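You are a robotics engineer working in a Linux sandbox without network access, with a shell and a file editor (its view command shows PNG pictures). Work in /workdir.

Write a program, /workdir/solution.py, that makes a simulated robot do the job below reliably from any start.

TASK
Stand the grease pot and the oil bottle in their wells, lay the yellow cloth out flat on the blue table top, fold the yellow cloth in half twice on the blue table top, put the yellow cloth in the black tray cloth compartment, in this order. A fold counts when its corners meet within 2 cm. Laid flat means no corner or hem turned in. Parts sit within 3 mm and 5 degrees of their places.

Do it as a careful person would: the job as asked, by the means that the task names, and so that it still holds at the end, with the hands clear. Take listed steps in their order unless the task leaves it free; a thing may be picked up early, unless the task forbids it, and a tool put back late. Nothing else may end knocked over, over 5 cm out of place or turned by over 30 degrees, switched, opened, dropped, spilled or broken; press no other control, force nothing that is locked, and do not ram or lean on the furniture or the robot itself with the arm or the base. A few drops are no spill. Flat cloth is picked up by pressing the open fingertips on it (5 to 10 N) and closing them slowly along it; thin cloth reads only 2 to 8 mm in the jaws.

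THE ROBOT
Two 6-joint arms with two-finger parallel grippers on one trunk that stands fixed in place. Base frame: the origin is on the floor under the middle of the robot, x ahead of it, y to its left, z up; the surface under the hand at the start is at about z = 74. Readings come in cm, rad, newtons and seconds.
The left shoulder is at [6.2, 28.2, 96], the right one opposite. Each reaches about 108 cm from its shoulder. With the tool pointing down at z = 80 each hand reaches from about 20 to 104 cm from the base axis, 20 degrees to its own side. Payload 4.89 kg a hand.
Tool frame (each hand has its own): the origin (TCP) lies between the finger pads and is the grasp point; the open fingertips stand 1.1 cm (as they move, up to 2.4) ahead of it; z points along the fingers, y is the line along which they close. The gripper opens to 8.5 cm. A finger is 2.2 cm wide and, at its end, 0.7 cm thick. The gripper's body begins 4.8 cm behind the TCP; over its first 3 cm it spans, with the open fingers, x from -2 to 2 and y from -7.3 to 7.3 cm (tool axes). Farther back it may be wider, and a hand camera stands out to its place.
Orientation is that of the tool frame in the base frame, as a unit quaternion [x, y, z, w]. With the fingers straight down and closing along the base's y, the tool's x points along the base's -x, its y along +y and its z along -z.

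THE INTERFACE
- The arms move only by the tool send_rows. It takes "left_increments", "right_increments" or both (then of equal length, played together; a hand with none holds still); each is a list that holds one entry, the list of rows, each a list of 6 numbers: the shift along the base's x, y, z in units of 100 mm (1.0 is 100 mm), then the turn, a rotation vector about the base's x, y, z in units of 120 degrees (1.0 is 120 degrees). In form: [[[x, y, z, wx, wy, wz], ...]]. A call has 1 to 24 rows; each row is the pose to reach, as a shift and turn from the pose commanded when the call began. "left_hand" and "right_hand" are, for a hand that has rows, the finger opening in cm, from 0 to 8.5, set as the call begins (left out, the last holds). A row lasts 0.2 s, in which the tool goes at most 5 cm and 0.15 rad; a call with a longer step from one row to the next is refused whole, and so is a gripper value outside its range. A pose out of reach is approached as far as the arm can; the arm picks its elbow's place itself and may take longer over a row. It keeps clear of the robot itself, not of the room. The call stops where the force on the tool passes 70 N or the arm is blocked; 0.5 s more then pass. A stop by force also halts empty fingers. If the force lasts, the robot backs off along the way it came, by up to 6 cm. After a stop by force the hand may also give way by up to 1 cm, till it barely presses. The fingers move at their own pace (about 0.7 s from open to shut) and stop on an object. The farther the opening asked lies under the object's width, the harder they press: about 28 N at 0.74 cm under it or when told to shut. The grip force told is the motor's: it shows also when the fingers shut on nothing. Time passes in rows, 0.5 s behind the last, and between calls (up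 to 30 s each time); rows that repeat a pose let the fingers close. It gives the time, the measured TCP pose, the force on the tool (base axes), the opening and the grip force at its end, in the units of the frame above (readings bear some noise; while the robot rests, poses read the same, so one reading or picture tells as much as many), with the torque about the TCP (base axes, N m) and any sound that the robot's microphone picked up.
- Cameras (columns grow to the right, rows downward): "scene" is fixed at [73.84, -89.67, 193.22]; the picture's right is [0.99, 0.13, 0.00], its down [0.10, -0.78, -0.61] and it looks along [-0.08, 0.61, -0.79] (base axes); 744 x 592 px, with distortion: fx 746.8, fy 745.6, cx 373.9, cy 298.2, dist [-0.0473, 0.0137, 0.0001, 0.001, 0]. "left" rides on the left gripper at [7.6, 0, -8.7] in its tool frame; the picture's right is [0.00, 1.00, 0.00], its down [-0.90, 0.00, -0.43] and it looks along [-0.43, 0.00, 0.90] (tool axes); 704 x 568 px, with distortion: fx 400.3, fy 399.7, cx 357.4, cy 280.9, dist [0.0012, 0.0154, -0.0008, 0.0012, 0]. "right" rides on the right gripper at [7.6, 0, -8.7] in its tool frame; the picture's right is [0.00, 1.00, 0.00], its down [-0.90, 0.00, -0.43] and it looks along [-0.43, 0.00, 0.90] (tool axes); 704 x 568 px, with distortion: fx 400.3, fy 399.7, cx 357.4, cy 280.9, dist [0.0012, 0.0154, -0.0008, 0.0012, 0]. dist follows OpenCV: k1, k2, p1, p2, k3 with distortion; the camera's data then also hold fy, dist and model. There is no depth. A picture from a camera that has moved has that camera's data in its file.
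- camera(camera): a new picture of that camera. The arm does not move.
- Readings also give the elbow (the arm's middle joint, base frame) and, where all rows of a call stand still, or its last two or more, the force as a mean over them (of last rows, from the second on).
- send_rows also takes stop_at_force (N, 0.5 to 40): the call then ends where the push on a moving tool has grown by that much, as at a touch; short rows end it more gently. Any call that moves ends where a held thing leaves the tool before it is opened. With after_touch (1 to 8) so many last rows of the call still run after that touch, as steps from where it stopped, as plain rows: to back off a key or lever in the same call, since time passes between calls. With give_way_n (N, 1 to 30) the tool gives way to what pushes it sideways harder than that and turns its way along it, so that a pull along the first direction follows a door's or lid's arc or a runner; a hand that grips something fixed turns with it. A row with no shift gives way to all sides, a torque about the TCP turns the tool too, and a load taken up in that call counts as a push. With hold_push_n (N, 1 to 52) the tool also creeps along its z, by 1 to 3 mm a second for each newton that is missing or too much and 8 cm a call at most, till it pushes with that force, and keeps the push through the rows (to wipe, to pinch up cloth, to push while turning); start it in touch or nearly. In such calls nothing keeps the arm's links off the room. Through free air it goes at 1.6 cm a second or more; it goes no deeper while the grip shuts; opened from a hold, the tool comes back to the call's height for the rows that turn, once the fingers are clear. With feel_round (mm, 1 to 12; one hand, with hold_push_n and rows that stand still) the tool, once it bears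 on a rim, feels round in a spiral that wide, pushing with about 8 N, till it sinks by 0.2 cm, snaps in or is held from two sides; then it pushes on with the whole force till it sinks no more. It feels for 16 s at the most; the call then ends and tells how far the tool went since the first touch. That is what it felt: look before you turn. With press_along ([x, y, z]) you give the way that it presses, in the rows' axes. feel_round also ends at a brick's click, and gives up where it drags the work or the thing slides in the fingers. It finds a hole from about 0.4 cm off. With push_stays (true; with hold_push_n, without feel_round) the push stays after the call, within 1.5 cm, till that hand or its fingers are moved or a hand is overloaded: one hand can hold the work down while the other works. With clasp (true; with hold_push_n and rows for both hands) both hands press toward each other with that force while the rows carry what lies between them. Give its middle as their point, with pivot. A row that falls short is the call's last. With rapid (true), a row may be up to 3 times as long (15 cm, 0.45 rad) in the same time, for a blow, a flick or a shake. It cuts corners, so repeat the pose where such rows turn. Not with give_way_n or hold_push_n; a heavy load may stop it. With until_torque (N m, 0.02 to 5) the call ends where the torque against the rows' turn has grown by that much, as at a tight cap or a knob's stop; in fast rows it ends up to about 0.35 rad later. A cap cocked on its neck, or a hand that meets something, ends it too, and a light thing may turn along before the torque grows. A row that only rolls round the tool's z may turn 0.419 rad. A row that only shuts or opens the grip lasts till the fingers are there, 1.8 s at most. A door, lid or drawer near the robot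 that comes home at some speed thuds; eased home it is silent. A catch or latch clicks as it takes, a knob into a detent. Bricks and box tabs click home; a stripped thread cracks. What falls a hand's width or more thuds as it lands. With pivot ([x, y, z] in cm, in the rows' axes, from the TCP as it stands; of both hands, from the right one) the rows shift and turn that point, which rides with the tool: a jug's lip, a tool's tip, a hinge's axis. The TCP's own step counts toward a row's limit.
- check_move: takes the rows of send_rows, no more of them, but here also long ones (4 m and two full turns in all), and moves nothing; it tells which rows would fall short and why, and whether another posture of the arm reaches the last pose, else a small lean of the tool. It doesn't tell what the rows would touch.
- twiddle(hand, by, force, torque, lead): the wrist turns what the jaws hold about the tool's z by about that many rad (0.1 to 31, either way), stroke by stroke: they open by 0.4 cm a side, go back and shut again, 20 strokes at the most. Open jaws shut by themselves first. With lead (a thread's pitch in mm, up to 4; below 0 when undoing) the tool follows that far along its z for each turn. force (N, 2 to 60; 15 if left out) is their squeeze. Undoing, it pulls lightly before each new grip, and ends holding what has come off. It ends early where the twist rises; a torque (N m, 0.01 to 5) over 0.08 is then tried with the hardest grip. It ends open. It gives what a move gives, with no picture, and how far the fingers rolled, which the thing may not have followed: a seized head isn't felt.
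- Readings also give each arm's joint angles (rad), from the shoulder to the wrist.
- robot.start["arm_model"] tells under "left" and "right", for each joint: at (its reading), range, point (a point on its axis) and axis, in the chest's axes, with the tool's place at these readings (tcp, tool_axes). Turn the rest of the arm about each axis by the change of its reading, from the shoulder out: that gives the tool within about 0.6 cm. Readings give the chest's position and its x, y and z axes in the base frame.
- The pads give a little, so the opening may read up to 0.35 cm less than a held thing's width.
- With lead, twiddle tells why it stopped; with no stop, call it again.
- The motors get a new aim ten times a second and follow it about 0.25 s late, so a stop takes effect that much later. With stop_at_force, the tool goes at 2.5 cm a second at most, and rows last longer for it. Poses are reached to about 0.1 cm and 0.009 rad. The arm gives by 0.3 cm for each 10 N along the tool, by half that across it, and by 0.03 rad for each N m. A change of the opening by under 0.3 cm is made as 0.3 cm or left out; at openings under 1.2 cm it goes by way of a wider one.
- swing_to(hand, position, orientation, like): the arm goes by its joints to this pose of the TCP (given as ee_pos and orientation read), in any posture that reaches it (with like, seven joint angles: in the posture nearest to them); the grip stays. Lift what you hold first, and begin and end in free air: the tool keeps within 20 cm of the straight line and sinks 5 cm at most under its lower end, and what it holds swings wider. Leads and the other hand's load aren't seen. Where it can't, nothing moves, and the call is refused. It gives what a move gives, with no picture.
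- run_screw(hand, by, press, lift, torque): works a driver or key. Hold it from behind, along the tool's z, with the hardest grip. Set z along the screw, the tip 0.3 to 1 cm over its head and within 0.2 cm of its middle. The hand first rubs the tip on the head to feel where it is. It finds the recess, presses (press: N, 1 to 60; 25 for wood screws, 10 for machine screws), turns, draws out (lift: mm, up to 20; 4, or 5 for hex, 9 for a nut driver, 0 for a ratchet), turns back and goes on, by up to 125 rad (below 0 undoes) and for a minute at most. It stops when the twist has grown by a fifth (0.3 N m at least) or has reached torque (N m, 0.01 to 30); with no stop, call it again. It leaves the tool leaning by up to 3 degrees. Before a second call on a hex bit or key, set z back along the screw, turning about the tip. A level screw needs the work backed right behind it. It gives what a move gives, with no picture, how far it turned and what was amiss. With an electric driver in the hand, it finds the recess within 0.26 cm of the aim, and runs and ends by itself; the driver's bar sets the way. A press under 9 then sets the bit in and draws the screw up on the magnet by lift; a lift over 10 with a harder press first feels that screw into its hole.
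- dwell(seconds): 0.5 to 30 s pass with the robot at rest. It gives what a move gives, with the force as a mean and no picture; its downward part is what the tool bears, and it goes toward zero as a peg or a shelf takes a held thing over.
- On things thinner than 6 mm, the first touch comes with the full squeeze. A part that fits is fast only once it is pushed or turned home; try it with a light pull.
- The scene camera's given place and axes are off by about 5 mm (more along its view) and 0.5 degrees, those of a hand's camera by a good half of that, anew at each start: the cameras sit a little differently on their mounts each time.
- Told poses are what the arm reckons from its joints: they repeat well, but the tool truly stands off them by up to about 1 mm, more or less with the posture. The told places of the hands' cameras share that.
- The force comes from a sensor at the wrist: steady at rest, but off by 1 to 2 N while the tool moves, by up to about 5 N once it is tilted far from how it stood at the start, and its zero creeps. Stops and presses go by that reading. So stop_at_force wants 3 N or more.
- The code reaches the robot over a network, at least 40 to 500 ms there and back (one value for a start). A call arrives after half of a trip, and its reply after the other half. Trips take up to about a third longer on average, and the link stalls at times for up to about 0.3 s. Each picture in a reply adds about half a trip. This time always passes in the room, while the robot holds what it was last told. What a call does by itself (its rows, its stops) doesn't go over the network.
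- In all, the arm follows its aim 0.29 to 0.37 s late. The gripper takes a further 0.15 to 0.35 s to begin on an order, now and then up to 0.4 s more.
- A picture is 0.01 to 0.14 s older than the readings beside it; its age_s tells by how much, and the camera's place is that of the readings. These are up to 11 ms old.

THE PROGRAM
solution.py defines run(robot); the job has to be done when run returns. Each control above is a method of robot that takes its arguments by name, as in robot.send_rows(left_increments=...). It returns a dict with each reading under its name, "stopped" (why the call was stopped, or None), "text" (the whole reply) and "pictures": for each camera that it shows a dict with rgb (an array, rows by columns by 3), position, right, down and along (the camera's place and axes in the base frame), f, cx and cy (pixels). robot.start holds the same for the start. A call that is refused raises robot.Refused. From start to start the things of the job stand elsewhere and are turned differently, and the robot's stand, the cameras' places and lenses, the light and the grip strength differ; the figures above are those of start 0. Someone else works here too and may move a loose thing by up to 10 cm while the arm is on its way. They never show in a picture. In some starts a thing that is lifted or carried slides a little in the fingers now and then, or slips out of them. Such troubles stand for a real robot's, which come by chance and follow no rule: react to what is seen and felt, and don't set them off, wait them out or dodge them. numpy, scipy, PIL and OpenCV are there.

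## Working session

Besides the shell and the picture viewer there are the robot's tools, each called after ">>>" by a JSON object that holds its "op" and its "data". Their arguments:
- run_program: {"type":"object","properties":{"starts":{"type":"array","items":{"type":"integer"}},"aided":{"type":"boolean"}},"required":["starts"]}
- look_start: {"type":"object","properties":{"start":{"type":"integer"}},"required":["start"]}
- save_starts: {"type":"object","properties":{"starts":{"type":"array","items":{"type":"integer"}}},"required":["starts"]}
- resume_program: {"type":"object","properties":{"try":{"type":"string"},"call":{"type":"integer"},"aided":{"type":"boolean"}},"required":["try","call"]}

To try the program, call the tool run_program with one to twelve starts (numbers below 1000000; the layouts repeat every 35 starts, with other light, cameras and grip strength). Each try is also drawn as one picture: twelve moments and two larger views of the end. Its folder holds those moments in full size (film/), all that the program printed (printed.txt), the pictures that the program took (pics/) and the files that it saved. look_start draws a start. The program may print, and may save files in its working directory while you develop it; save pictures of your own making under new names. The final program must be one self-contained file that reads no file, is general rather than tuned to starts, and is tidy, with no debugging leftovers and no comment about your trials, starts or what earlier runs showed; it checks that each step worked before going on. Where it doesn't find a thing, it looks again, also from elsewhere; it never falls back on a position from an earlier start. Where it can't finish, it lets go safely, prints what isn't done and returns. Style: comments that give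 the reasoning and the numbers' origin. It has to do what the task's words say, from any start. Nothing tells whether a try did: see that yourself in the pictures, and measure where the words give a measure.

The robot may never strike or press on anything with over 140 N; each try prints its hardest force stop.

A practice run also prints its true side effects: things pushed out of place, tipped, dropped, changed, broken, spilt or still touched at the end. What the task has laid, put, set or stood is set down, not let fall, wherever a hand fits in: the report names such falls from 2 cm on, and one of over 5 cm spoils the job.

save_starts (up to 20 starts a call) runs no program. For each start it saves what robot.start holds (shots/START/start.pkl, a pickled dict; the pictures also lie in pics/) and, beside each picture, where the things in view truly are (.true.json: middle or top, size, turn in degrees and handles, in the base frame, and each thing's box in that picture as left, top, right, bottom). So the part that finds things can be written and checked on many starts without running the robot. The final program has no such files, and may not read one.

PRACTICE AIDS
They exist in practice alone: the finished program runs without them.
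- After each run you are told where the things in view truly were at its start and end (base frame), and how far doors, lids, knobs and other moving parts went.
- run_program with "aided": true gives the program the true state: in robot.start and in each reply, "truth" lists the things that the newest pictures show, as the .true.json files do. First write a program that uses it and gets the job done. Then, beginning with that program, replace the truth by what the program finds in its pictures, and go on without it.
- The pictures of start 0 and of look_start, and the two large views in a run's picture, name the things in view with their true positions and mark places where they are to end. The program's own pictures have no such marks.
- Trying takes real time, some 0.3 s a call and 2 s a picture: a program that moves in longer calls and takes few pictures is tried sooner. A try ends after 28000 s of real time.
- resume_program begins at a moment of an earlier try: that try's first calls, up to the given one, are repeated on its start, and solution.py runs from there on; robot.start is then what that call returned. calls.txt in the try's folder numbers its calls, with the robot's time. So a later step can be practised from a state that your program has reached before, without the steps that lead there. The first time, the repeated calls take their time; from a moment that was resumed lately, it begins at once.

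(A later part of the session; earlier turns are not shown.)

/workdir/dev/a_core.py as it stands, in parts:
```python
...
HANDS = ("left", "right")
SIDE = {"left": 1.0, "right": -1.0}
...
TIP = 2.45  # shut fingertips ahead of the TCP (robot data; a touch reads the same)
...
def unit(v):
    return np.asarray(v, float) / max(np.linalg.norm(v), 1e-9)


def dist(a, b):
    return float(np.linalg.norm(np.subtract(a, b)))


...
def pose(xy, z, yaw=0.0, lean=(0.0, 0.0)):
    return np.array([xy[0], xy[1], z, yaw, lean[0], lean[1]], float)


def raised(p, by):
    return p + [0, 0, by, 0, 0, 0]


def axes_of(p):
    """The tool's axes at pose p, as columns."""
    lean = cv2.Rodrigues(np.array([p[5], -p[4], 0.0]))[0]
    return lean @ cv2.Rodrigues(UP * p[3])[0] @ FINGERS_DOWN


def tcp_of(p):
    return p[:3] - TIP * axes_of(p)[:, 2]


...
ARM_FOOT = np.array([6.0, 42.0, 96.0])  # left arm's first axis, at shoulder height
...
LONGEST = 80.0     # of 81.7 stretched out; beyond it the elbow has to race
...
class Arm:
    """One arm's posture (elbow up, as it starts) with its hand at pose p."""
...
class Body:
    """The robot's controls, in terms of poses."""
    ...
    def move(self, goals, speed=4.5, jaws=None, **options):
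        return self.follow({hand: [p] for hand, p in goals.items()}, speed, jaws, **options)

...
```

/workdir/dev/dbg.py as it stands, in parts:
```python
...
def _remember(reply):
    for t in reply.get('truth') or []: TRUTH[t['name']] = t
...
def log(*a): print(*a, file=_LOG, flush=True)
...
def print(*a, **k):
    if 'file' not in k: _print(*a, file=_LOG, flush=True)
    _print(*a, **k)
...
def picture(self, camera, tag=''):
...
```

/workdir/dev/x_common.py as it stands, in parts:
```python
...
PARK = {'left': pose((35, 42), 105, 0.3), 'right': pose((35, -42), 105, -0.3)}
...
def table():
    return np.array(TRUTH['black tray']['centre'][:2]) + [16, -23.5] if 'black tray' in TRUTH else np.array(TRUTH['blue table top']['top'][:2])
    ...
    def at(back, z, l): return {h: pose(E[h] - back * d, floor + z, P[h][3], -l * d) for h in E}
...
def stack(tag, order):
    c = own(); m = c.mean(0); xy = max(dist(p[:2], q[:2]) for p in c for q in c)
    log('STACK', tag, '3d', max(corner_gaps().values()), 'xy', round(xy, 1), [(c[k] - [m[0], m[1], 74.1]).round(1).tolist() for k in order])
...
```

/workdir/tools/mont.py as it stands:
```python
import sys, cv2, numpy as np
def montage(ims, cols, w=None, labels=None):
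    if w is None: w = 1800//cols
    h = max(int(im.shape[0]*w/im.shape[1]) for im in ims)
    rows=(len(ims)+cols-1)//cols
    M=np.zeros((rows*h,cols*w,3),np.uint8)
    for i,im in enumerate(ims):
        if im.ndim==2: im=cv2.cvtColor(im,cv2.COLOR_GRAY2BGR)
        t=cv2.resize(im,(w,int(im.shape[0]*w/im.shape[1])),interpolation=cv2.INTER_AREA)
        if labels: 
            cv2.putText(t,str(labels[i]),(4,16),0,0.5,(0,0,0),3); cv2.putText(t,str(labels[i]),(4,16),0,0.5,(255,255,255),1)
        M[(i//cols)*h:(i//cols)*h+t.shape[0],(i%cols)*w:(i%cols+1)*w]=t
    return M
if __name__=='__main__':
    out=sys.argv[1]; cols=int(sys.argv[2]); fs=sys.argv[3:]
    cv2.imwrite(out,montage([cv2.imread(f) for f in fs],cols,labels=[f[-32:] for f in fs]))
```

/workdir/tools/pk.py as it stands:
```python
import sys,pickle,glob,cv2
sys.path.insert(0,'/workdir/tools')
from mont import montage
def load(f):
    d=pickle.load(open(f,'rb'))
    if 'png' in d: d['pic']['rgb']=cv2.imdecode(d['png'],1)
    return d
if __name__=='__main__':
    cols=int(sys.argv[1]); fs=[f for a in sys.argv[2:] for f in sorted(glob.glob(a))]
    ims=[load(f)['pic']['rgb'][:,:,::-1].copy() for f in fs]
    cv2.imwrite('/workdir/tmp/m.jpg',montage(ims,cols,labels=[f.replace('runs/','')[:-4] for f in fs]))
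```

View /workdir/tmp/m.jpg

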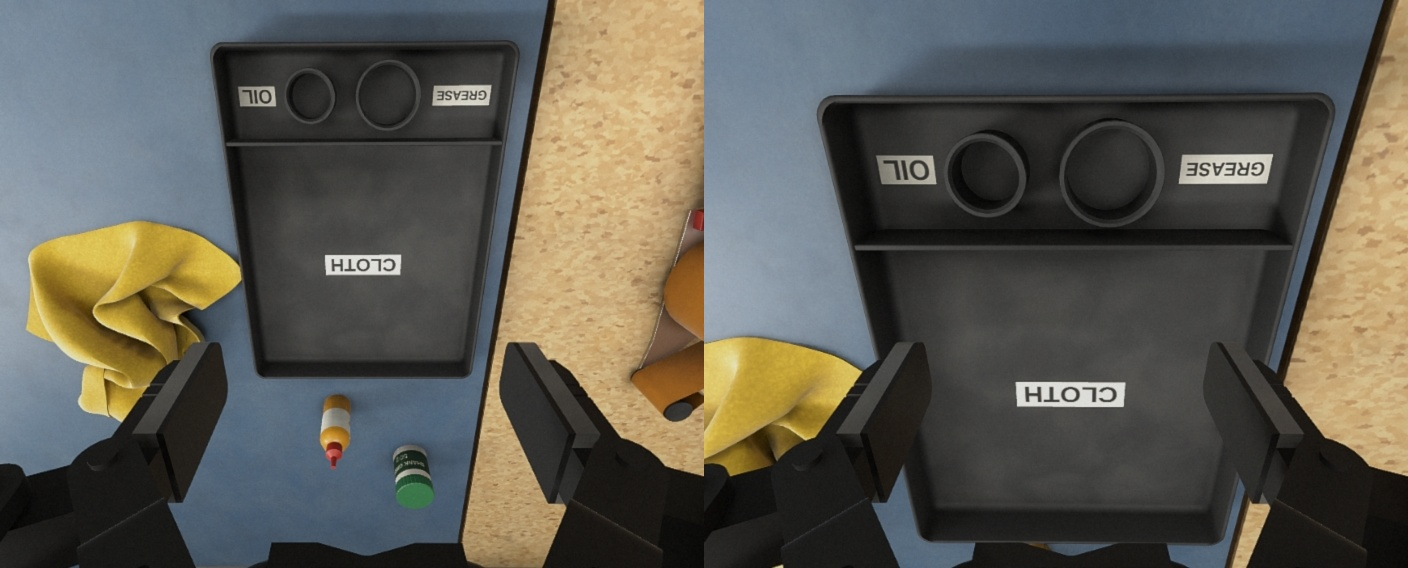

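```bash
cd /workdir; cat > tmp/c.py <<'EOF'
import pickle,json,glob,numpy as np
from scipy.spatial.transform import Rotation as R
np.set_printoptions(precision=1,suppress=True,linewidth=200)
for s in range(35):
    d=pickle.load(open(f'shots/{s}/start.pkl','rb')); T={}
    for f in glob.glob(f'shots/{s}/pics/*.true.json'):
        for t in json.load(open(f))['things']: T[t['name']]=t
    P=d['pictures']['left']; Rm=R.from_quat(d['left_orientation']).as_matrix()
    cam=Rm.T@(np.array(P['position'])-d['left_ee_pos']); al=Rm.T@np.array(P['along'])
    tb=T.get('blue table top'); tb=np.array(tb.get('top',tb.get('centre'))) if tb else None
    def rel(n): 
        t=T.get(n); return (np.array(t.get('centre',t.get('top')))[:2]-tb[:2]) if t and tb is not None else None
    print(s,np.array(d['left_ee_pos']),np.array(d['right_ee_pos']),'cam',cam,round(al[0],2),round(P['f']),'tb',tb,'tray',rel('black tray'),'pot',rel('grease pot'),'oil',rel('oil bottle'),'cl',rel('yellow cloth'))
print({k:T[k] for k in ('grease pot','oil bottle','black tray','yellow cloth') if k in T})
EOF
python3 tmp/c.py; cat tools/mock.py
```

```text
0 [ 67.   29.4 108.8] [ 53.2 -17.4 107.3] cam [ 7.8 -0.  -8.6] -0.43 400 tb [64.8 -1.3 74. ] tray [-16.   23.5] pot [12.6 29.2] oil [ 4.5 20.6] cl [-5.5  0.9]
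1 [ 53.2  17.7 101.8] [ 63.9 -28.9 101.1] cam [ 7.8 -0.  -8.6] -0.43 400 tb [ 54.8 -11.3  74. ] tray [-16.   23.5] pot [10.6 32.4] oil [ 7.9 25.2] cl [-8.1 -8.8]
2 [ 57.3  26.  105.4] [ 62.1 -20.5 109.1] cam [ 7.5  0.1 -8.6] -0.43 400 tb [54.8 -1.3 74. ] tray [-16.   23.5] pot [12.   9.6] oil [12.7 17.4] cl [-4.7 -6.5]
3 [ 53.6  16.6 109. ] [ 52.2 -20.5 105.7] cam [ 7.8 -0.  -8.6] -0.43 400 tb [ 69.8 -11.3  74. ] tray [-16.   23.5] pot [13.1 25.4] oil [ 8.4 14.4] cl [-10.5   2.8]
4 [56.1 32.6 99. ] [ 66.7 -23.9  99.2] cam [ 7.8  0.1 -8.6] -0.43 400 tb [54.8 -1.3 74. ] tray [-16.   23.5] pot [ 4.2 27. ] oil [ 8.8 18.7] cl [-2.9 -2.5]
5 [ 64.7  26.1 103.5] [ 63.8 -24.8  98.5] cam [ 7.5 -0.  -8.6] -0.43 400 tb [ 74.8 -11.3  74. ] tray [-16.   23.5] pot [20.2 26.7] oil [10.7 28.5] cl [-8.6  0.6]
6 [ 68.7  38.2 102.2] [ 59.8  -8.5 101. ] cam [ 7.8 -0.  -8.6] -0.43 400 tb [59.8  3.7 74. ] tray [-16.   23.5] pot [ 8.7 30.9] oil [ 3.1 11.5] cl [-5.3 -4.3]
7 [ 53.   18.3 103.4] [ 51.  -23.2 100.4] cam [ 7.6  0.1 -8.5] -0.43 400 tb None tray None pot None oil None cl None
8 [ 36.2  65.  103.8] [ 64.3 -16.1 104.5] cam [ 7.5  0.1 -8.6] -0.43 400 tb [64.8 -1.3 74. ] tray None pot [16. 30.] oil [13.3 17.4] cl [ 0.2 -5. ]
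9 [ 64.9  41.6 104.5] [ 54.1 -14.4 103.2] cam [ 7.8  0.1 -8.6] -0.43 400 tb [54.8 -1.3 74. ] tray [-16.   23.5] pot [ 8.2 24.5] oil [10.6  7.8] cl [-4.4 -9.3]
10 [ 52.1  20.6 107.1] [ 54.8 -24.9 103.3] cam [ 7.5 -0.  -8.6] -0.43 400 tb [54.8 -6.3 74. ] tray [-16.   23.5] pot [11.6  2.6] oil [18.5 21.7] cl [-7.  -6.2]
11 [ 57.3  19.2 107.3] [ 70.7 -31.2 102.4] cam [ 7.6  0.1 -8.6] -0.43 400 tb [59.8 -6.3 74. ] tray [-16.   23.5] pot [ 7.5 24.4] oil [12.7  9.6] cl [-11.7   3.8]
12 [ 62.9  29.5 102.4] [ 67.7 -31.4 102.3] cam [ 7.5 -0.1 -8.6] -0.43 400 tb [69.8 -6.3 74. ] tray [-16.   23.5] pot [21.  26.7] oil [16.1 20.3] cl [-2.6  0. ]
13 [ 66.5  29.4 101.8] [ 59.6 -30.9  99.8] cam [ 7.5 -0.1 -8.6] -0.43 400 tb None tray None pot None oil None cl None
14 [ 57.8  28.1 108.8] [ 60.8 -30.6 107.2] cam [ 7.7 -0.  -8.6] -0.43 400 tb [59.8 -6.3 74. ] tray [-16.   23.5] pot [20.3 24.9] oil [ 3.8 21.8] cl [-10.2   3. ]
15 [ 58.1  23.2 100.3] [ 60.2 -27.1 103.3] cam [ 7.6  0.1 -8.6] -0.43 400 tb [ 54.8 -11.3  74. ] tray [-16.   23.5] pot [14.6 31.6] oil [ 8.1 10.1] cl [-1.2 -2.2]
16 [ 70.5  34.4 101.2] [ 53.9 -15.6 108.5] cam [ 7.8 -0.1 -8.6] -0.43 400 tb [79.8 -6.3 74. ] tray [-16.   23.5] pot [ 8.4 29.1] oil [17.2 17.7] cl [-7.6 -4. ]
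17 [ 58.   38.5 102.8] [ 53.2 -17.7 105.9] cam [ 7.8  0.1 -8.6] -0.43 400 tb [64.8 -1.3 74. ] tray [-16.   23.5] pot [ 7.1 22. ] oil [17.7 22.3] cl [-4.3  3.2]
18 [ 58.9  25.6 108.1] [ 68.8 -36.7 106. ] cam [ 7.6  0.1 -8.6] -0.43 400 tb [ 54.8 -11.3  74. ] tray [-16.   23.5] pot [15.  24.2] oil [ 4.6 24.3] cl [-4.  -0.2]
19 [ 57.5  34.1 105.5] [ 53.8 -15.9 102.2] cam [ 7.5  0.  -8.6] -0.43 400 tb [64.8  3.7 74. ] tray [-16.   23.5] pot [17.2 22.5] oil [13.4 13.8] cl [-3.3 -6.3]
20 [ 63.7  36.1 108.4] [ 65.4 -24.7 101.9] cam [ 7.6 -0.1 -8.6] -0.43 400 tb [69.8 -6.3 74. ] tray [-16.   23.5] pot [ 6.3 19.3] oil [16.2 23.7] cl [-5.5 -8.6]
21 [ 50.2  25.  107.1] [ 60.9 -24.3 102. ] cam [ 7.6 -0.1 -8.6] -0.43 400 tb [54.8 -6.3 74. ] tray [-16.   23.5] pot [18. 11.] oil [ 5.8 23.4] cl [ 0.  -6.2]
22 [65.  35.5 99.9] [ 60.8 -20.4 109.3] cam [ 7.6 -0.1 -8.6] -0.43 400 tb None tray None pot None oil None cl None
23 [53.3 17.1 98.5] [ 54.5 -29.1 102.3] cam [ 7.6  0.2 -8.6] -0.43 400 tb [ 64.8 -11.3  74. ] tray [-16.   23.5] pot [18.7 26.3] oil [14.6  4.8] cl [-4.3 -0.1]
24 [ 62.1   6.5 100.7] [ 43.4 -40.8 103.3] cam [ 7.6  0.1 -8.6] -0.43 400 tb [ 74.8 -31.3  74. ] tray [-16.   23.5] pot [ 9.2 32.1] oil [ 8.1 16.5] cl [-11.3  -4.5]
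25 [ 56.    2.1 107.9] [ 44.  -42.4 106.5] cam [ 7.5 -0.  -8.6] -0.43 400 tb [ 54.8 -31.3  74. ] tray [-16.   23.5] pot [15.5  8.6] oil [13.2 32.4] cl [-9.1 -0.9]
26 [ 52.9  18.7 105.6] [ 59.4 -31.7 102. ] cam [ 7.6  0.  -8.6] -0.43 400 tb [ 54.8 -11.3  74. ] tray [-16.   23.5] pot [9.2 7.9] oil [ 2.3 14.3] cl [-4.4 -2.7]
27 [57.2 22.4 99. ] [ 64.4 -30.6 104.1] cam [ 7.5 -0.  -8.6] -0.43 400 tb [54.8 -6.3 74. ] tray [-16.   23.5] pot [19.6 22.8] oil [ 7.9 13. ] cl [-5.7  0.2]
28 [ 68.3  34.8 103.2] [ 64.  -25.1 105.9] cam [ 7.8  0.  -8.6] -0.43 400 tb [59.8 -6.3 74. ] tray [-16.   23.5] pot [16.9 10.4] oil [10.2 18. ] cl [-4.5 -3.8]
29 [ 51.4  35.5 106.1] [ 53.1 -17.9 107.3] cam [ 7.8  0.  -8.6] -0.43 400 tb [54.8 -1.3 74. ] tray [-16.   23.5] pot [ 7.2 21.7] oil [ 4.  14.5] cl [-2.2  0. ]
30 [68.5 17.8 99.7] [ 62.2 -31.6  99.3] cam [ 7.6 -0.1 -8.6] -0.43 400 tb [ 74.8 -11.3  74. ] tray [-16.   23.5] pot [ 7.  12.4] oil [ 6.2 27.3] cl [-4.7  1.4]
31 [ 62.8  46.9 106.4] [ 55.1 -10.6 104.2] cam [ 7.8 -0.  -8.6] -0.43 400 tb [59.8  3.7 74. ] tray [-16.   23.5] pot [10.8  5.7] oil [ 9.5 28.2] cl [-12.4  -4.8]
32 [60.9 28.6 99.1] [ 58.2 -18.5 108.9] cam [ 7.6  0.1 -8.6] -0.43 400 tb None tray None pot None oil None cl None
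33 [ 64.8  42.7 106.5] [ 58.4 -22.5 103.1] cam [ 7.8  0.  -8.6] -0.43 400 tb [79.8  3.7 74. ] tray [-16.   23.5] pot [12.7  7. ] oil [12.4 17.8] cl [-12.1  -1.6]
34 [ 56.3  25.6 102. ] [ 64.3 -24.  103.6] cam [ 7.8  0.  -8.6] -0.43 400 tb [59.8 -6.3 74. ] tray [-16.   23.5] pot [ 6.4 26.4] oil [ 5.1 11. ] cl [-10.9  -6.5]
{'grease pot': {'name': 'grease pot', 'centre': [66.2, 20.1, 76.7], 'size': [4.2, 4.2, 5.4], 'yaw': -143.0, 'tilt': 0, 'foot_top_z': [74.0, 79.4], 'box': [272, 262, 323, 326]}, 'oil bottle': {'name': 'oil bottle', 'centre': [64.9, 4.7, 78.2], 'size': [3.0, 3.0, 8.4], 'yaw': -16.0, 'tilt': 0, 'foot_top_z': [74.0, 82.4], 'box': [93, 254, 162, 313]}, 'black tray': {'name': 'black tray', 'centre': [43.8, 17.2, 75.5], 'size': [21.5, 29.0, 3.0], 'yaw': -90.0, 'tilt': 0, 'foot_top_z': [74.0, 77.0], 'box': [74, -12, 392, 211]}, 'yellow cloth': {'name': 'yellow cloth', 'centre': [48.9, -12.8, 76.0], 'corners': [[41.1, -7.3, 74.9], [39.1, -21.5, 76.4], [56.9, -17.6, 74.7], [50.7, -2.3, 74.1]], 'top_z': 80.0, 'own_corners': [[56.9, -17.6, 74.7], [48.9, -10.9, 74.1], [50.7, -2.3, 74.1], [39.4, -20.3, 74.1]], 'lies_open': 0.25, 'box': [-4, 87, 20, 118]}}
"kinematic stand-in for the robot, to catch plain bugs"
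import sys, pickle, numpy as np, runpy, os, copy
from scipy.spatial.transform import Rotation as R
class Refused(Exception): pass
class Mock:
    Refused = Refused
    def __init__(s, n):
        s.start = pickle.load(open(f'/workdir/shots/{n}/start.pkl', 'rb'))
        import json, glob
        s.start['truth'] = [t for f in glob.glob(f'/workdir/shots/{n}/pics/*.true.json') for t in json.load(open(f))['things']]
        for t in s.start['truth']:
            if t['name'] == 'yellow cloth': s.cl = t
        s.r = {k: v for k, v in s.start.items() if k not in ('pictures', 'truth')}; s.n = 0
    def send_rows(s, **k):
        s.r = copy.deepcopy(s.r); s.r['stopped'] = None; s.r['text'] = ''; s.n += 1
        for h in ('left', 'right'):
            if h + '_increments' in k:
                rows = np.array(k[h + '_increments'][0]); assert 1 <= len(rows) <= 24
                d = np.diff(np.vstack([np.zeros(6), rows]), axis=0)
                assert np.linalg.norm(d[:, :3], axis=1).max() <= 0.5, 'long row'
                q = R.from_rotvec(np.vstack([np.zeros(3), rows[:, 3:]]) * np.radians(120))
                assert (q[1:] * q[:-1].inv()).magnitude().max() <= 0.15, 'long turn'
                s.r[h + '_ee_pos'] = list(np.array(s.r[h + '_ee_pos']) + rows[-1, :3] * 10)
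                s.r[h + '_orientation'] = list((q[-1] * R.from_quat(s.r[h + '_orientation'])).as_quat())
                if h + '_hand' in k: s.r[h + '_finger_gap'] = max(k[h + '_hand'], 0.2)
        if s.n > 12: s.cl['lies_open'] = 1; s.cl['own_corners'] = [[75, -28, 74.1], [75, 3, 74.1], [44, 3.1, 74.1], [44, -28.1, 74.1]]
        return s.r
    def camera(s, camera): return dict(pictures=s.start['pictures'], truth=s.start['truth'])
    def dwell(s, seconds): return s.r
n = int(sys.argv[1]); os.makedirs(f'/workdir/tmp/mock_start{n}', exist_ok=True); os.chdir(f'/workdir/tmp/mock_start{n}')
runpy.run_path('/workdir/solution.py')['run'](Mock(n % 35)); print('mock ok')
```

```bash
cd /workdir; cat > dev/b_vision.py <<'EOF'


# ---------------------------------------------------------------------------
# Seeing. All measuring is done with the hands' cameras, in top views: pictures
# redrawn as they fall on a level plane of known height.
# ---------------------------------------------------------------------------

TABLE_Z = 74.0
CAMERA_AT = np.array([7.6, 0.0, -8.7])  # tool frame
SIGHT = unit([-0.21, 0.0, 0.98])        # middle of the picture's part above the fingers


def viewpoint(hand, xy, height, yaw=0.0):
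    """A pose from which the hand's camera, so high over the table, looks at xy."""
    target = np.append(xy, TABLE_Z)
    outwards = unit(target[:2] - ARM_FOOT[:2] * [1, SIDE[hand]])
    for angle in np.arange(0, 0.9, 0.05):
        p = pose((0, 0), 0, yaw, angle * outwards)
        tool = axes_of(p)
        ray = tool @ SIGHT
        p[:3] = target + ray * height / ray[2] - tool @ CAMERA_AT + TIP * tool[:, 2]
        if Arm(hand, p).stretch <= LONGEST - 1:
            break
    return p


class Shot:
    """A hand camera's picture with its geometry."""

    def __init__(self, picture, hand_pose, gap, mount):
        self.rgb = np.asarray(picture["rgb"], np.uint8)
        self.told_axes = np.array([picture["right"], picture["down"], picture["along"]], float)
        self.told_place = np.array(picture["position"], float)
        self.lens = np.array([[picture["f"], 0, picture["cx"]], [0, picture["fy"], picture["cy"]], [0, 0, 1]])
        self.distortion = np.array(picture["dist"], float)
        self.remount(mount)
        self.free = self.past_fingers(hand_pose, gap)

    def remount(self, mount):
        """Allows for the camera's true seat: a shift and a turn in its own axes."""
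        self.place = self.told_place + mount[:3] @ self.told_axes
        self.axes = cv2.Rodrigues(mount[3:])[0] @ self.told_axes

    def pixels(self, points):
        x, y, depth = np.moveaxis((np.asarray(points) - self.place) @ self.axes.T, -1, 0)
        x, y = (np.clip(v / np.maximum(depth, 1e-3), -3, 3) for v in (x, y))
        k1, k2, p1, p2, k3 = self.distortion
        r2 = x * x + y * y
        swell = 1 + r2 * (k1 + r2 * (k2 + r2 * k3))
        bent = np.stack([x * swell + 2 * p1 * x * y + p2 * (r2 + 2 * x * x),
                         y * swell + 2 * p2 * x * y + p1 * (r2 + 2 * y * y)], axis=-1)
        return bent * self.lens.diagonal()[:2] + self.lens[:2, 2]

    def on_level(self, pixels, z):
        """Where the pixels' rays meet the height z."""
        flat = cv2.undistortPoints(np.asarray(pixels, float).reshape(-1, 1, 2), self.lens, self.distortion)[:, 0]
        rays = np.column_stack([flat, np.ones(len(flat))]) @ self.axes
        return (self.place + rays * ((z - self.place[2]) / rays[:, 2:]))[:, :2]

    def past_fingers(self, hand_pose, gap):
        """The pixels that the hand itself does not cover, from slightly generous boxes round its parts."""
        inner = gap / 2 - 0.3
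        parts = [[(x, y, z) for x in (-3.9, 3.9) for y in (-4.5, 4.5) for z in (-5.4, -7)]]
        for side in (-1, 1):
            parts.append([(x, side * y, z) for x in (-1.4, 1.4) for y in (inner, inner + 1.3) for z in (2.7 - gap / 7, -3)])
            parts.append([(x, side * y, z) for x in (-2.2, 2.2) for y, z in
                          ((inner, -2), (inner + 2.4, -1.6), (7.4, -6), (1.5, -6))])
        free = np.ones(self.rgb.shape[:2], np.uint8)
        for corners in parts:
            outline = self.pixels(tcp_of(hand_pose) + np.array(corners) @ axes_of(hand_pose).T)
            cv2.fillConvexPoly(free, cv2.convexHull(outline.astype(np.int32)), 0)
        return free


class TopView:
    """A square of a shot as it falls on the height z; rows run along x, columns along y."""

    def __init__(self, shot, middle, size, z, scale):
        self.shot, self.scale = shot, scale
        self.origin = np.asarray(middle, float) - size / 2
        steps = np.arange(int(size * scale)) / scale
        x, y = np.meshgrid(self.origin[0] + steps, self.origin[1] + steps, indexing="ij")
        where = shot.pixels(np.dstack([x, y, np.full(x.shape, z)])).astype(np.float32)
        smooth = cv2.GaussianBlur(shot.rgb.astype(np.float32) / 255, (0, 0), 0.7)
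        self.rgb = cv2.remap(smooth, where, None, cv2.INTER_LINEAR, borderMode=cv2.BORDER_REPLICATE)
        self.seen = cv2.remap(shot.free, where, None, cv2.INTER_NEAREST) > 0
        self.hue, self.colour, self.light = cv2.split(cv2.cvtColor(self.rgb, cv2.COLOR_RGB2HSV))
        self.x, self.y = x, y

    def hued(self, low, high, colour, light=0.12):
        """The places whose hue lies from low to high degrees, at this saturation or more."""
        return self.seen & ((self.hue - low) % 360 < high - low) & (self.colour > colour) & (self.light > light)

    def within(self, low, high):
        return (self.x > low[0]) & (self.x < high[0]) & (self.y > low[1]) & (self.y < high[1])

    def patches(self, mask, least, join=0.0):
        """The patches of mask of at least this area, largest first; gaps narrower than join are bridged."""
        mask = mask.astype(np.uint8)
        if join:
            mask = cv2.morphologyEx(mask, cv2.MORPH_CLOSE, disc(join / 2 * self.scale))
        hidden = cv2.dilate((~self.seen).astype(np.uint8), disc(2), borderValue=1)
        found = [Patch(self.origin + c[:, 0, ::-1] / self.scale, not hidden[c[:, 0, 1], c[:, 0, 0]].any())
                 for c in cv2.findContours(mask, cv2.RETR_EXTERNAL, cv2.CHAIN_APPROX_NONE)[0]
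                 if cv2.contourArea(c) >= least * self.scale**2]
        return sorted(found, key=lambda patch: -patch.area)


def disc(radius):
    return cv2.getStructuringElement(cv2.MORPH_ELLIPSE, (2 * int(radius) + 1,) * 2)


class Patch:
    """An outline on the level of a top view; whole tells that none of it is out of sight."""

    def __init__(self, outline, whole=True):
        self.outline, self.whole = np.asarray(outline, float), whole
        self.points = self.outline.astype(np.float32)
        moments = cv2.moments(self.points)
        self.area = moments["m00"]
        self.middle = np.array([moments["m10"], moments["m01"]]) / max(self.area, 1e-9)
        self.box = cv2.boxPoints(cv2.minAreaRect(self.points)).astype(float)
        self.width, self.length = sorted(dist(self.box[1], corner) for corner in self.box[[0, 2]])

    def depth_of(self, xy):
        """How far inside the outline xy lies."""
        return cv2.pointPolygonTest(self.points, (float(xy[0]), float(xy[1])), True)
EOF
cat > dev/e18.py <<'EOF'
def main(robot):
    b = Body(robot); _remember(robot.start)
    b.move({h: raised(b.at(h), 8) for h in HANDS})
    b.move({'left': viewpoint('left', (58, 18), 62), 'right': viewpoint('right', (58, -30), 62)})
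    for h in HANDS: b.picture(h, 'survey')
    tray = np.array(TRUTH['black tray']['centre'][:2]); tab = table()
    for h in HANDS:
        o = [k for k in HANDS if k != h][0]
        b.move({o: PARK[o] + [0, SIDE[o] * 12, 8, 0, 0, 0]})
        for k, (yaw, height) in enumerate([(-1.3, 36), (0, 27), (1.3, 36), (0, 46)]):
            p = viewpoint(h, tray + [-4, 0], height, yaw - 0.3 * SIDE[h]); ok = b.move({h: p}); log('VIEW', h, p.round(1), ok, Arm(h, p).fits)
            b.picture(h, f'cal{k}')
        if h == 'left':
            for n in ('grease pot', 'oil bottle'):
                b.move({h: viewpoint(h, np.array(TRUTH[n]['centre'][:2]) + [2, 0], 30)}); b.picture(h, n[:3])
            b.move({h: viewpoint(h, tray + [-9, 0], 19)}); b.picture(h, 'wells')
    c = np.array(TRUTH['yellow cloth']['centre'][:2]) if 'yellow cloth' in TRUTH else tab + [-5, -3]
    for k, (yaw, height) in enumerate([(0, 44), (1.5, 44), (-1.5, 44)]):
        b.move({'right': viewpoint('right', c, height, yaw)}); b.picture('right', f'heap{k}')
EOF
cat dev/a_core.py dev/b_vision.py dev/dbg.py dev/x_common.py dev/e18.py > solution.py; python3 tools/mock.py 0 | tail -3
```

```text
mock ok
```

>>> {"op": "run_program", "data": {"starts": [0,1,6,7,12,13,24,25,33], "aided": true}}

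```text
start 0: the program ran to its end; ended at 58 s after 34 calls; force stops 0; side effects: none; picture: runs/024_start0/film.png
truly, at the start (base frame, cm): grease pot middle [77.4, 27.9, 76.7], turned -50.0 degrees; oil bottle middle [69.3, 19.3, 78.2], turned 151.0 degrees; yellow cloth middle [59.3, -0.4, 76.1], its own corners [[68.7, -2.6, 74.4], [59.7, 1.5, 74.1], [52.6, 11.4, 75.2], [59.2, -12.0, 74.1]], 30% lying open; blue table top top [64.8, -1.3, 74.0], turned 90.0 degrees; black tray cloth compartment top [52.0, 22.2, 74.4], turned 90.0 degrees; black tray middle [48.8, 22.2, 75.5], turned -90.0 degrees; red tape gun middle [50.2, 54.4, 76.9], turned 10.0 degrees; copper choke middle [59.5, -48.5, 75.8], turned -90.0 degrees
truly, at the end (base frame, cm): grease pot middle [77.4, 27.9, 76.7], turned -50.0 degrees; oil bottle middle [69.3, 19.3, 78.2], turned 151.0 degrees; yellow cloth middle [59.3, -0.4, 76.1], its own corners [[68.7, -2.6, 74.4], [59.7, 1.5, 74.1], [52.6, 11.4, 75.2], [59.2, -12.0, 74.1]], 30% lying open; blue table top top [64.8, -1.3, 74.0], turned 90.0 degrees; black tray cloth compartment top [52.0, 22.2, 74.4], turned 90.0 degrees; black tray middle [48.8, 22.2, 75.5], turned -90.0 degrees; red tape gun middle [50.2, 54.4, 76.9], turned 10.0 degrees

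start 1: the program ran to its end; ended at 56 s after 34 calls; force stops 0; side effects: none; picture: runs/024_start1/film.png
truly, at the start (base frame, cm): grease pot middle [65.4, 21.1, 76.7], turned 43.0 degrees; oil bottle middle [62.7, 13.9, 78.2], turned -33.0 degrees; yellow cloth middle [46.7, -20.1, 76.3], its own corners [[54.6, -27.6, 74.1], [48.2, -17.4, 74.1], [51.0, -11.0, 74.1], [36.1, -27.6, 74.1]], 24% lying open; blue table top top [54.8, -11.3, 74.0], turned 90.0 degrees; black tray cloth compartment top [42.0, 12.2, 74.4], turned 90.0 degrees; black tray middle [38.8, 12.2, 75.5], turned -90.0 degrees; thumb nut middle [64.0, -58.5, 76.3], turned -90.0 degrees; red tape gun middle [40.2, 44.4, 76.9], turned 10.0 degrees; copper choke middle [56.5, -58.5, 75.8], turned -90.0 degrees; copper choke middle [49.5, -58.5, 75.8], turned -90.0 degrees; thumb nut middle [64.0, -64.5, 76.3], turned -90.0 degrees; motor brush middle [56.5, -64.7, 75.7], turned -90.0 degrees
truly, at the end (base frame, cm): grease pot middle [65.4, 21.1, 76.7], turned 43.0 degrees; oil bottle middle [62.7, 13.9, 78.2], turned -33.0 degrees; yellow cloth middle [46.7, -20.1, 76.3], its own corners [[54.6, -27.6, 74.1], [48.2, -17.4, 74.1], [51.0, -11.0, 74.1], [36.1, -27.6, 74.1]], 24% lying open; blue table top top [54.8, -11.3, 74.0], turned 90.0 degrees; black tray cloth compartment top [42.0, 12.2, 74.4], turned 90.0 degrees; red tape gun middle [40.2, 44.4, 76.9], turned 10.0 degrees
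truly, parts that move: brown carton right wall turns from 90 (shut) to 0 (open) degrees: 2 at the start, 2 to 2 on the way, 2 at the end; brown carton back wall turns from 90 (shut) to 0 (open) degrees: 178 at the start, 178 to 178 on the way, 178 at the end; brown carton right bottom flap turns from 90 (shut) to 0 (open) degrees: -0 at the start, -0 to -0 on the way, -0 at the end; brown carton back bottom flap turns from 90 (shut) to 0 (open) degrees: 0 at the start, 0 to 0 on the way, 0 at the end; brown carton back top flap turns from 90 (shut) to 0 (open) degrees: 0 at the start, 0 to 0 on the way, 0 at the end; brown carton right top flap turns from 90 (shut) to 0 (open) degrees: -0 at the start, -0 to -0 on the way, -0 at the end

start 6: the program ran to its end; ended at 57 s after 34 calls; force stops 0; side effects: none; picture: runs/024_start6/film.png
truly, at the start (base frame, cm): grease pot middle [68.5, 34.6, 76.7], turned -163.0 degrees; oil bottle middle [62.9, 15.2, 78.2], turned -131.0 degrees; yellow cloth middle [54.5, -0.6, 76.3], its own corners [[62.7, -4.2, 74.4], [55.3, 0.9, 74.1], [57.4, 8.7, 75.5], [47.2, -11.5, 74.1]], 24% lying open; blue table top top [59.8, 3.7, 74.0], turned 90.0 degrees; black tray cloth compartment top [47.0, 27.2, 74.4], turned 90.0 degrees; black tray middle [43.8, 27.2, 75.5], turned -90.0 degrees; red tape gun middle [45.2, 59.4, 76.9], turned 10.0 degrees; thumb nut middle [69.0, -43.5, 76.3], turned -90.0 degrees
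truly, at the end (base frame, cm): grease pot middle [68.5, 34.6, 76.7], turned -163.0 degrees; oil bottle middle [62.9, 15.2, 78.2], turned -131.0 degrees; yellow cloth middle [54.5, -0.6, 76.3], its own corners [[62.7, -4.2, 74.4], [55.3, 0.9, 74.1], [57.4, 8.7, 75.5], [47.2, -11.5, 74.1]], 24% lying open; blue table top top [59.8, 3.7, 74.0], turned 90.0 degrees; black tray cloth compartment top [47.0, 27.2, 74.4], turned 90.0 degrees; red tape gun middle [45.2, 59.4, 76.9], turned 10.0 degrees; black tray middle [43.8, 27.2, 75.5], turned -90.0 degrees

start 7: the program ran to its end; ended at 67 s after 34 calls; force stops 0; side effects: none; picture: runs/024_start7/film.png
truly, at the start (base frame, cm): grease pot middle [89.0, 2.1, 76.7], turned 73.0 degrees; oil bottle middle [99.8, 23.8, 78.2], turned 102.0 degrees; yellow cloth middle [76.1, -11.9, 76.3], its own corners [[83.4, -16.6, 74.7], [75.8, -11.0, 74.1], [79.2, -4.3, 76.3], [69.4, -22.9, 74.1]], 25% lying open; black tray cloth compartment top [67.0, 17.2, 74.4], turned 90.0 degrees; black tray middle [63.8, 17.2, 75.5], turned -90.0 degrees; red tape gun middle [65.2, 49.4, 76.9], turned 10.0 degrees
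truly, at the end (base frame, cm): grease pot middle [89.0, 2.1, 76.7], turned 73.0 degrees; oil bottle middle [99.8, 23.8, 78.2], turned 102.0 degrees; yellow cloth middle [76.1, -11.9, 76.3], its own corners [[83.4, -16.6, 74.7], [75.8, -11.0, 74.1], [79.2, -4.3, 76.3], [69.4, -22.9, 74.1]], 25% lying open; blue table top top [79.8, -6.3, 74.0], turned 90.0 degrees; black tray cloth compartment top [67.0, 17.2, 74.4], turned 90.0 degrees

start 12: the program ran to its end; ended at 58 s after 34 calls; force stops 0; side effects: none; picture: runs/024_start12/film.png
truly, at the start (base frame, cm): grease pot middle [90.8, 20.4, 76.7], turned 110.0 degrees; oil bottle middle [85.9, 14.0, 78.2], turned 37.0 degrees; yellow cloth middle [67.2, -6.3, 76.2], its own corners [[75.8, -10.5, 74.6], [67.9, -4.8, 74.1], [66.8, 4.8, 74.1], [61.2, -16.2, 74.1]], 26% lying open; blue table top top [69.8, -6.3, 74.0], turned 90.0 degrees; black tray cloth compartment top [57.0, 17.2, 74.4], turned 90.0 degrees; black tray middle [53.8, 17.2, 75.5], turned -90.0 degrees; red tape gun middle [55.2, 49.4, 76.9], turned 10.0 degrees; copper choke middle [64.5, -53.5, 75.8], turned -90.0 degrees; copper choke middle [71.5, -53.5, 75.8], turned -90.0 degrees; thumb nut middle [79.0, -53.5, 76.3], turned -90.0 degrees; brush clip middle [64.5, -59.7, 75.5], turned -90.0 degrees; motor brush middle [71.5, -59.7, 75.7], turned -90.0 degrees; thumb nut middle [79.0, -59.5, 76.3], turned -90.0 degrees; motor parts board middle [72.0, -63.0, 75.3], turned -90.0 degrees; motor brush middle [71.5, -65.5, 75.7], turned -90.0 degrees; motor bearing middle [64.5, -66.0, 75.3], turned -90.0 degrees
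truly, at the end (base frame, cm): grease pot middle [90.8, 20.4, 76.7], turned 110.0 degrees; oil bottle middle [85.9, 14.0, 78.2], turned 37.0 degrees; yellow cloth middle [67.2, -6.3, 76.2], its own corners [[75.8, -10.5, 74.6], [67.9, -4.8, 74.1], [66.8, 4.8, 74.1], [61.2, -16.2, 74.1]], 26% lying open; black tray cloth compartment top [57.0, 17.2, 74.4], turned 90.0 degrees; black tray middle [53.8, 17.2, 75.5], turned -90.0 degrees
truly, parts that move: brown carton right bottom flap turns from 90 (shut) to 0 (open) degrees: -0 at the start, -0 to -0 on the way, -0 at the end

start 13: the program ran to its end; ended at 58 s after 34 calls; force stops 0; side effects: none; picture: runs/024_start13/film.png
truly, at the start (base frame, cm): grease pot middle [82.4, 19.5, 76.7], turned 118.0 degrees; oil bottle middle [85.1, 0.2, 78.2], turned -71.0 degrees; yellow cloth middle [70.9, -16.8, 76.2], its own corners [[78.9, -21.8, 74.4], [71.0, -15.5, 74.1], [73.9, -11.1, 75.5], [66.0, -28.8, 74.1]], 24% lying open; black tray cloth compartment top [62.0, 12.2, 74.4], turned 90.0 degrees; red tape gun middle [60.2, 44.4, 76.9], turned 10.0 degrees; black tray middle [58.8, 12.2, 75.5], turned -90.0 degrees; copper choke middle [69.5, -58.5, 75.8], turned -90.0 degrees; copper choke middle [76.5, -58.5, 75.8], turned -90.0 degrees; order label middle [79.3, 62.0, 81.5], turned -90.0 degrees; brush clip middle [69.5, -64.7, 75.5], turned -90.0 degrees; thumb nut middle [84.0, -58.5, 76.3], turned -90.0 degrees; label feeder middle [81.9, 62.0, 77.7], turned -90.0 degrees; motor brush middle [76.5, -64.7, 75.7], turned -90.0 degrees; brown carton right top flap middle [65.3, 65.0, 74.5], turned to -0.0 degrees (shut 90.0, open 0.0)
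truly, at the end (base frame, cm): grease pot middle [82.4, 19.5, 76.7], turned 118.0 degrees; oil bottle middle [85.1, 0.2, 78.2], turned -71.0 degrees; yellow cloth middle [70.9, -16.8, 76.2], its own corners [[78.9, -21.8, 74.4], [71.0, -15.5, 74.1], [73.9, -11.1, 75.5], [66.0, -28.8, 74.1]], 24% lying open; blue table top top [74.8, -11.3, 74.0], turned 90.0 degrees; black tray cloth compartment top [62.0, 12.2, 74.4], turned 90.0 degrees; brown carton back bottom flap middle [47.9, 68.0, 75.1], turned to 0.0 degrees (shut 90.0, open 0.0)
truly, parts that move: brown carton right top flap turns from 90 (shut) to 0 (open) degrees: -0 at the start, -0 to -0 on the way, -0 at the end; brown carton right bottom flap turns from 90 (shut) to 0 (open) degrees: -0 at the start, -0 to -0 on the way, -0 at the end; brown carton back bottom flap turns from 90 (shut) to 0 (open) degrees: 0 at the start, 0 to 0 on the way, 0 at the end

start 24: the program ran to its end; ended at 56 s after 34 calls; force stops 0; side effects: none; picture: runs/024_start24/film.png
truly, at the start (base frame, cm): grease pot middle [84.0, 0.8, 76.7], turned -2.0 degrees; oil bottle middle [82.9, -14.8, 78.2], turned 90.0 degrees; yellow cloth middle [63.5, -35.8, 76.2], its own corners [[70.8, -41.0, 74.3], [63.4, -35.2, 74.1], [66.4, -31.0, 76.7], [58.2, -46.9, 74.1]], 25% lying open; blue table top top [74.8, -31.3, 74.0], turned 90.0 degrees; black tray cloth compartment top [62.1, -7.8, 74.4], turned 90.0 degrees; black tray middle [58.8, -7.8, 75.5], turned -90.0 degrees; red tape gun middle [60.2, 24.4, 76.9], turned 10.0 degrees; order label middle [79.3, 42.0, 81.5], turned -90.0 degrees
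truly, at the end (base frame, cm): grease pot middle [84.0, 0.8, 76.7], turned -2.0 degrees; oil bottle middle [82.9, -14.8, 78.2], turned 90.0 degrees; yellow cloth middle [63.5, -35.8, 76.2], its own corners [[70.8, -41.0, 74.3], [63.4, -35.2, 74.1], [66.4, -31.0, 76.7], [58.2, -46.9, 74.1]], 25% lying open; blue table top top [74.8, -31.3, 74.0], turned 90.0 degrees; black tray cloth compartment top [62.1, -7.8, 74.4], turned 90.0 degrees; brown carton back bottom flap middle [47.9, 48.0, 75.1], turned to 0.0 degrees (shut 90.0, open 0.0); black tray middle [58.8, -7.8, 75.5], turned -90.0 degrees; brown carton left bottom flap middle [48.3, 67.0, 74.8], turned to 0.0 degrees (shut 90.0, open 0.0)
truly, parts that move: brown carton back bottom flap turns from 90 (shut) to 0 (open) degrees: 0 at the start, 0 to 0 on the way, 0 at the end; brown carton right bottom flap turns from 90 (shut) to 0 (open) degrees: -0 at the start, -0 to -0 on the way, -0 at the end; brown carton left bottom flap turns from 90 (shut) to 0 (open) degrees: 0 at the start, 0 to 0 on the way, 0 at the end

start 25: the program ran to its end; ended at 56 s after 34 calls; force stops 0; side effects: none; picture: runs/024_start25/film.png
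truly, at the start (base frame, cm): grease pot middle [70.3, -22.7, 76.7], turned -179.0 degrees; oil bottle middle [68.0, 1.1, 78.2], turned -7.0 degrees; yellow cloth middle [45.7, -32.2, 76.1], its own corners [[56.3, -33.5, 74.1], [44.7, -30.7, 74.1], [42.1, -21.6, 74.9], [45.5, -44.5, 74.1]], 26% lying open; blue table top top [54.8, -31.3, 74.0], turned 90.0 degrees; black tray cloth compartment top [42.1, -7.8, 74.4], turned 90.0 degrees; black tray middle [38.8, -7.8, 75.5], turned -90.0 degrees; red tape gun middle [40.2, 24.4, 76.9], turned 10.0 degrees
truly, at the end (base frame, cm): grease pot middle [70.3, -22.7, 76.7], turned -179.0 degrees; oil bottle middle [68.0, 1.1, 78.2], turned -7.0 degrees; yellow cloth middle [45.7, -32.2, 76.1], its own corners [[56.3, -33.5, 74.1], [44.7, -30.7, 74.1], [42.1, -21.6, 74.9], [45.5, -44.5, 74.1]], 26% lying open; blue table top top [54.8, -31.3, 74.0], turned 90.0 degrees; black tray cloth compartment top [42.1, -7.8, 74.4], turned 90.0 degrees; brown carton back wall middle [36.8, 48.0, 75.1], turned to 178.0 degrees (shut 90.0, open 0.0); brown carton back bottom flap middle [27.9, 48.0, 75.1], turned to 0.0 degrees (shut 90.0, open 0.0); brown carton back top flap middle [45.7, 48.0, 75.1], turned to 0.0 degrees (shut 90.0, open 0.0); black tray middle [38.8, -7.8, 75.5], turned -90.0 degrees; brown carton right bottom flap middle [28.3, 45.0, 74.5], turned to -0.0 degrees (shut 90.0, open 0.0); brown carton left wall middle [36.8, 67.0, 74.8], turned to 2.0 degrees (shut 90.0, open 0.0); brown carton left bottom flap middle [28.3, 67.0, 74.8], turned to 0.0 degrees (shut 90.0, open 0.0); order label middle [59.3, 42.0, 81.5], turned -90.0 degrees; brown carton front top flap middle [45.7, 64.0, 74.2], turned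 to 0.0 degrees (shut 90.0, open 0.0); brown carton left top flap middle [45.3, 67.0, 74.8], turned to 0.0 degrees (shut 90.0, open 0.0)
truly, parts that move: brown carton back wall turns from 90 (shut) to 0 (open) degrees: 178 at the start, 178 to 178 on the way, 178 at the end; brown carton back bottom flap turns from 90 (shut) to 0 (open) degrees: 0 at the start, 0 to 0 on the way, 0 at the end; brown carton back top flap turns from 90 (shut) to 0 (open) degrees: 0 at the start, 0 to 0 on the way, 0 at the end; brown carton right bottom flap turns from 90 (shut) to 0 (open) degrees: -0 at the start, -0 to -0 on the way, -0 at the end; brown carton left wall turns from 90 (shut) to 0 (open) degrees: 2 at the start, 2 to 2 on the way, 2 at the end; brown carton left bottom flap turns from 90 (shut) to 0 (open) degrees: 0 at the start, 0 to 0 on the way, 0 at the end; brown carton front top flap turns from 90 (shut) to 0 (open) degrees: 0 at the start, 0 to 0 on the way, 0 at the end; brown carton left top flap turns from 90 (shut) to 0 (open) degrees: 0 at the start, 0 to 0 on the way, 0 at the end

start 33: the program ran to its end; ended at 62 s after 34 calls; force stops 0; side effects: none; picture: runs/024_start33/film.png
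truly, at the start (base frame, cm): grease pot middle [92.5, 10.7, 76.7], turned -43.0 degrees; oil bottle middle [92.2, 21.5, 78.2], turned 82.0 degrees; yellow cloth middle [67.7, 2.1, 76.1], its own corners [[76.9, 1.8, 74.2], [66.9, 3.4, 74.1], [64.4, 12.5, 74.1], [66.8, -10.4, 74.1]], 26% lying open; blue table top top [79.8, 3.7, 74.0], turned 90.0 degrees; black tray cloth compartment top [67.0, 27.2, 74.4], turned 90.0 degrees; red tape gun middle [65.2, 59.4, 76.9], turned 10.0 degrees; black tray middle [63.8, 27.2, 75.5], turned -90.0 degrees; copper choke middle [74.5, -43.5, 75.8], turned -90.0 degrees; copper choke middle [81.5, -43.5, 75.8], turned -90.0 degrees; brush clip middle [74.5, -49.7, 75.5], turned -90.0 degrees
truly, at the end (base frame, cm): grease pot middle [92.5, 10.7, 76.7], turned -43.0 degrees; oil bottle middle [92.2, 21.5, 78.2], turned 82.0 degrees; yellow cloth middle [67.7, 2.1, 76.1], its own corners [[76.9, 1.8, 74.2], [66.9, 3.4, 74.1], [64.4, 12.5, 74.1], [66.8, -10.4, 74.1]], 26% lying open; blue table top top [79.8, 3.7, 74.0], turned 90.0 degrees; black tray cloth compartment top [67.0, 27.2, 74.4], turned 90.0 degrees; black tray middle [63.8, 27.2, 75.5], turned -90.0 degrees
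```

```bash
cd /workdir; grep -h "VIEW.*False" runs/024*/log.txt; python3 tools/pk.py 5 'runs/024_start33/p*.pkl'
```

```text
(no output)
```

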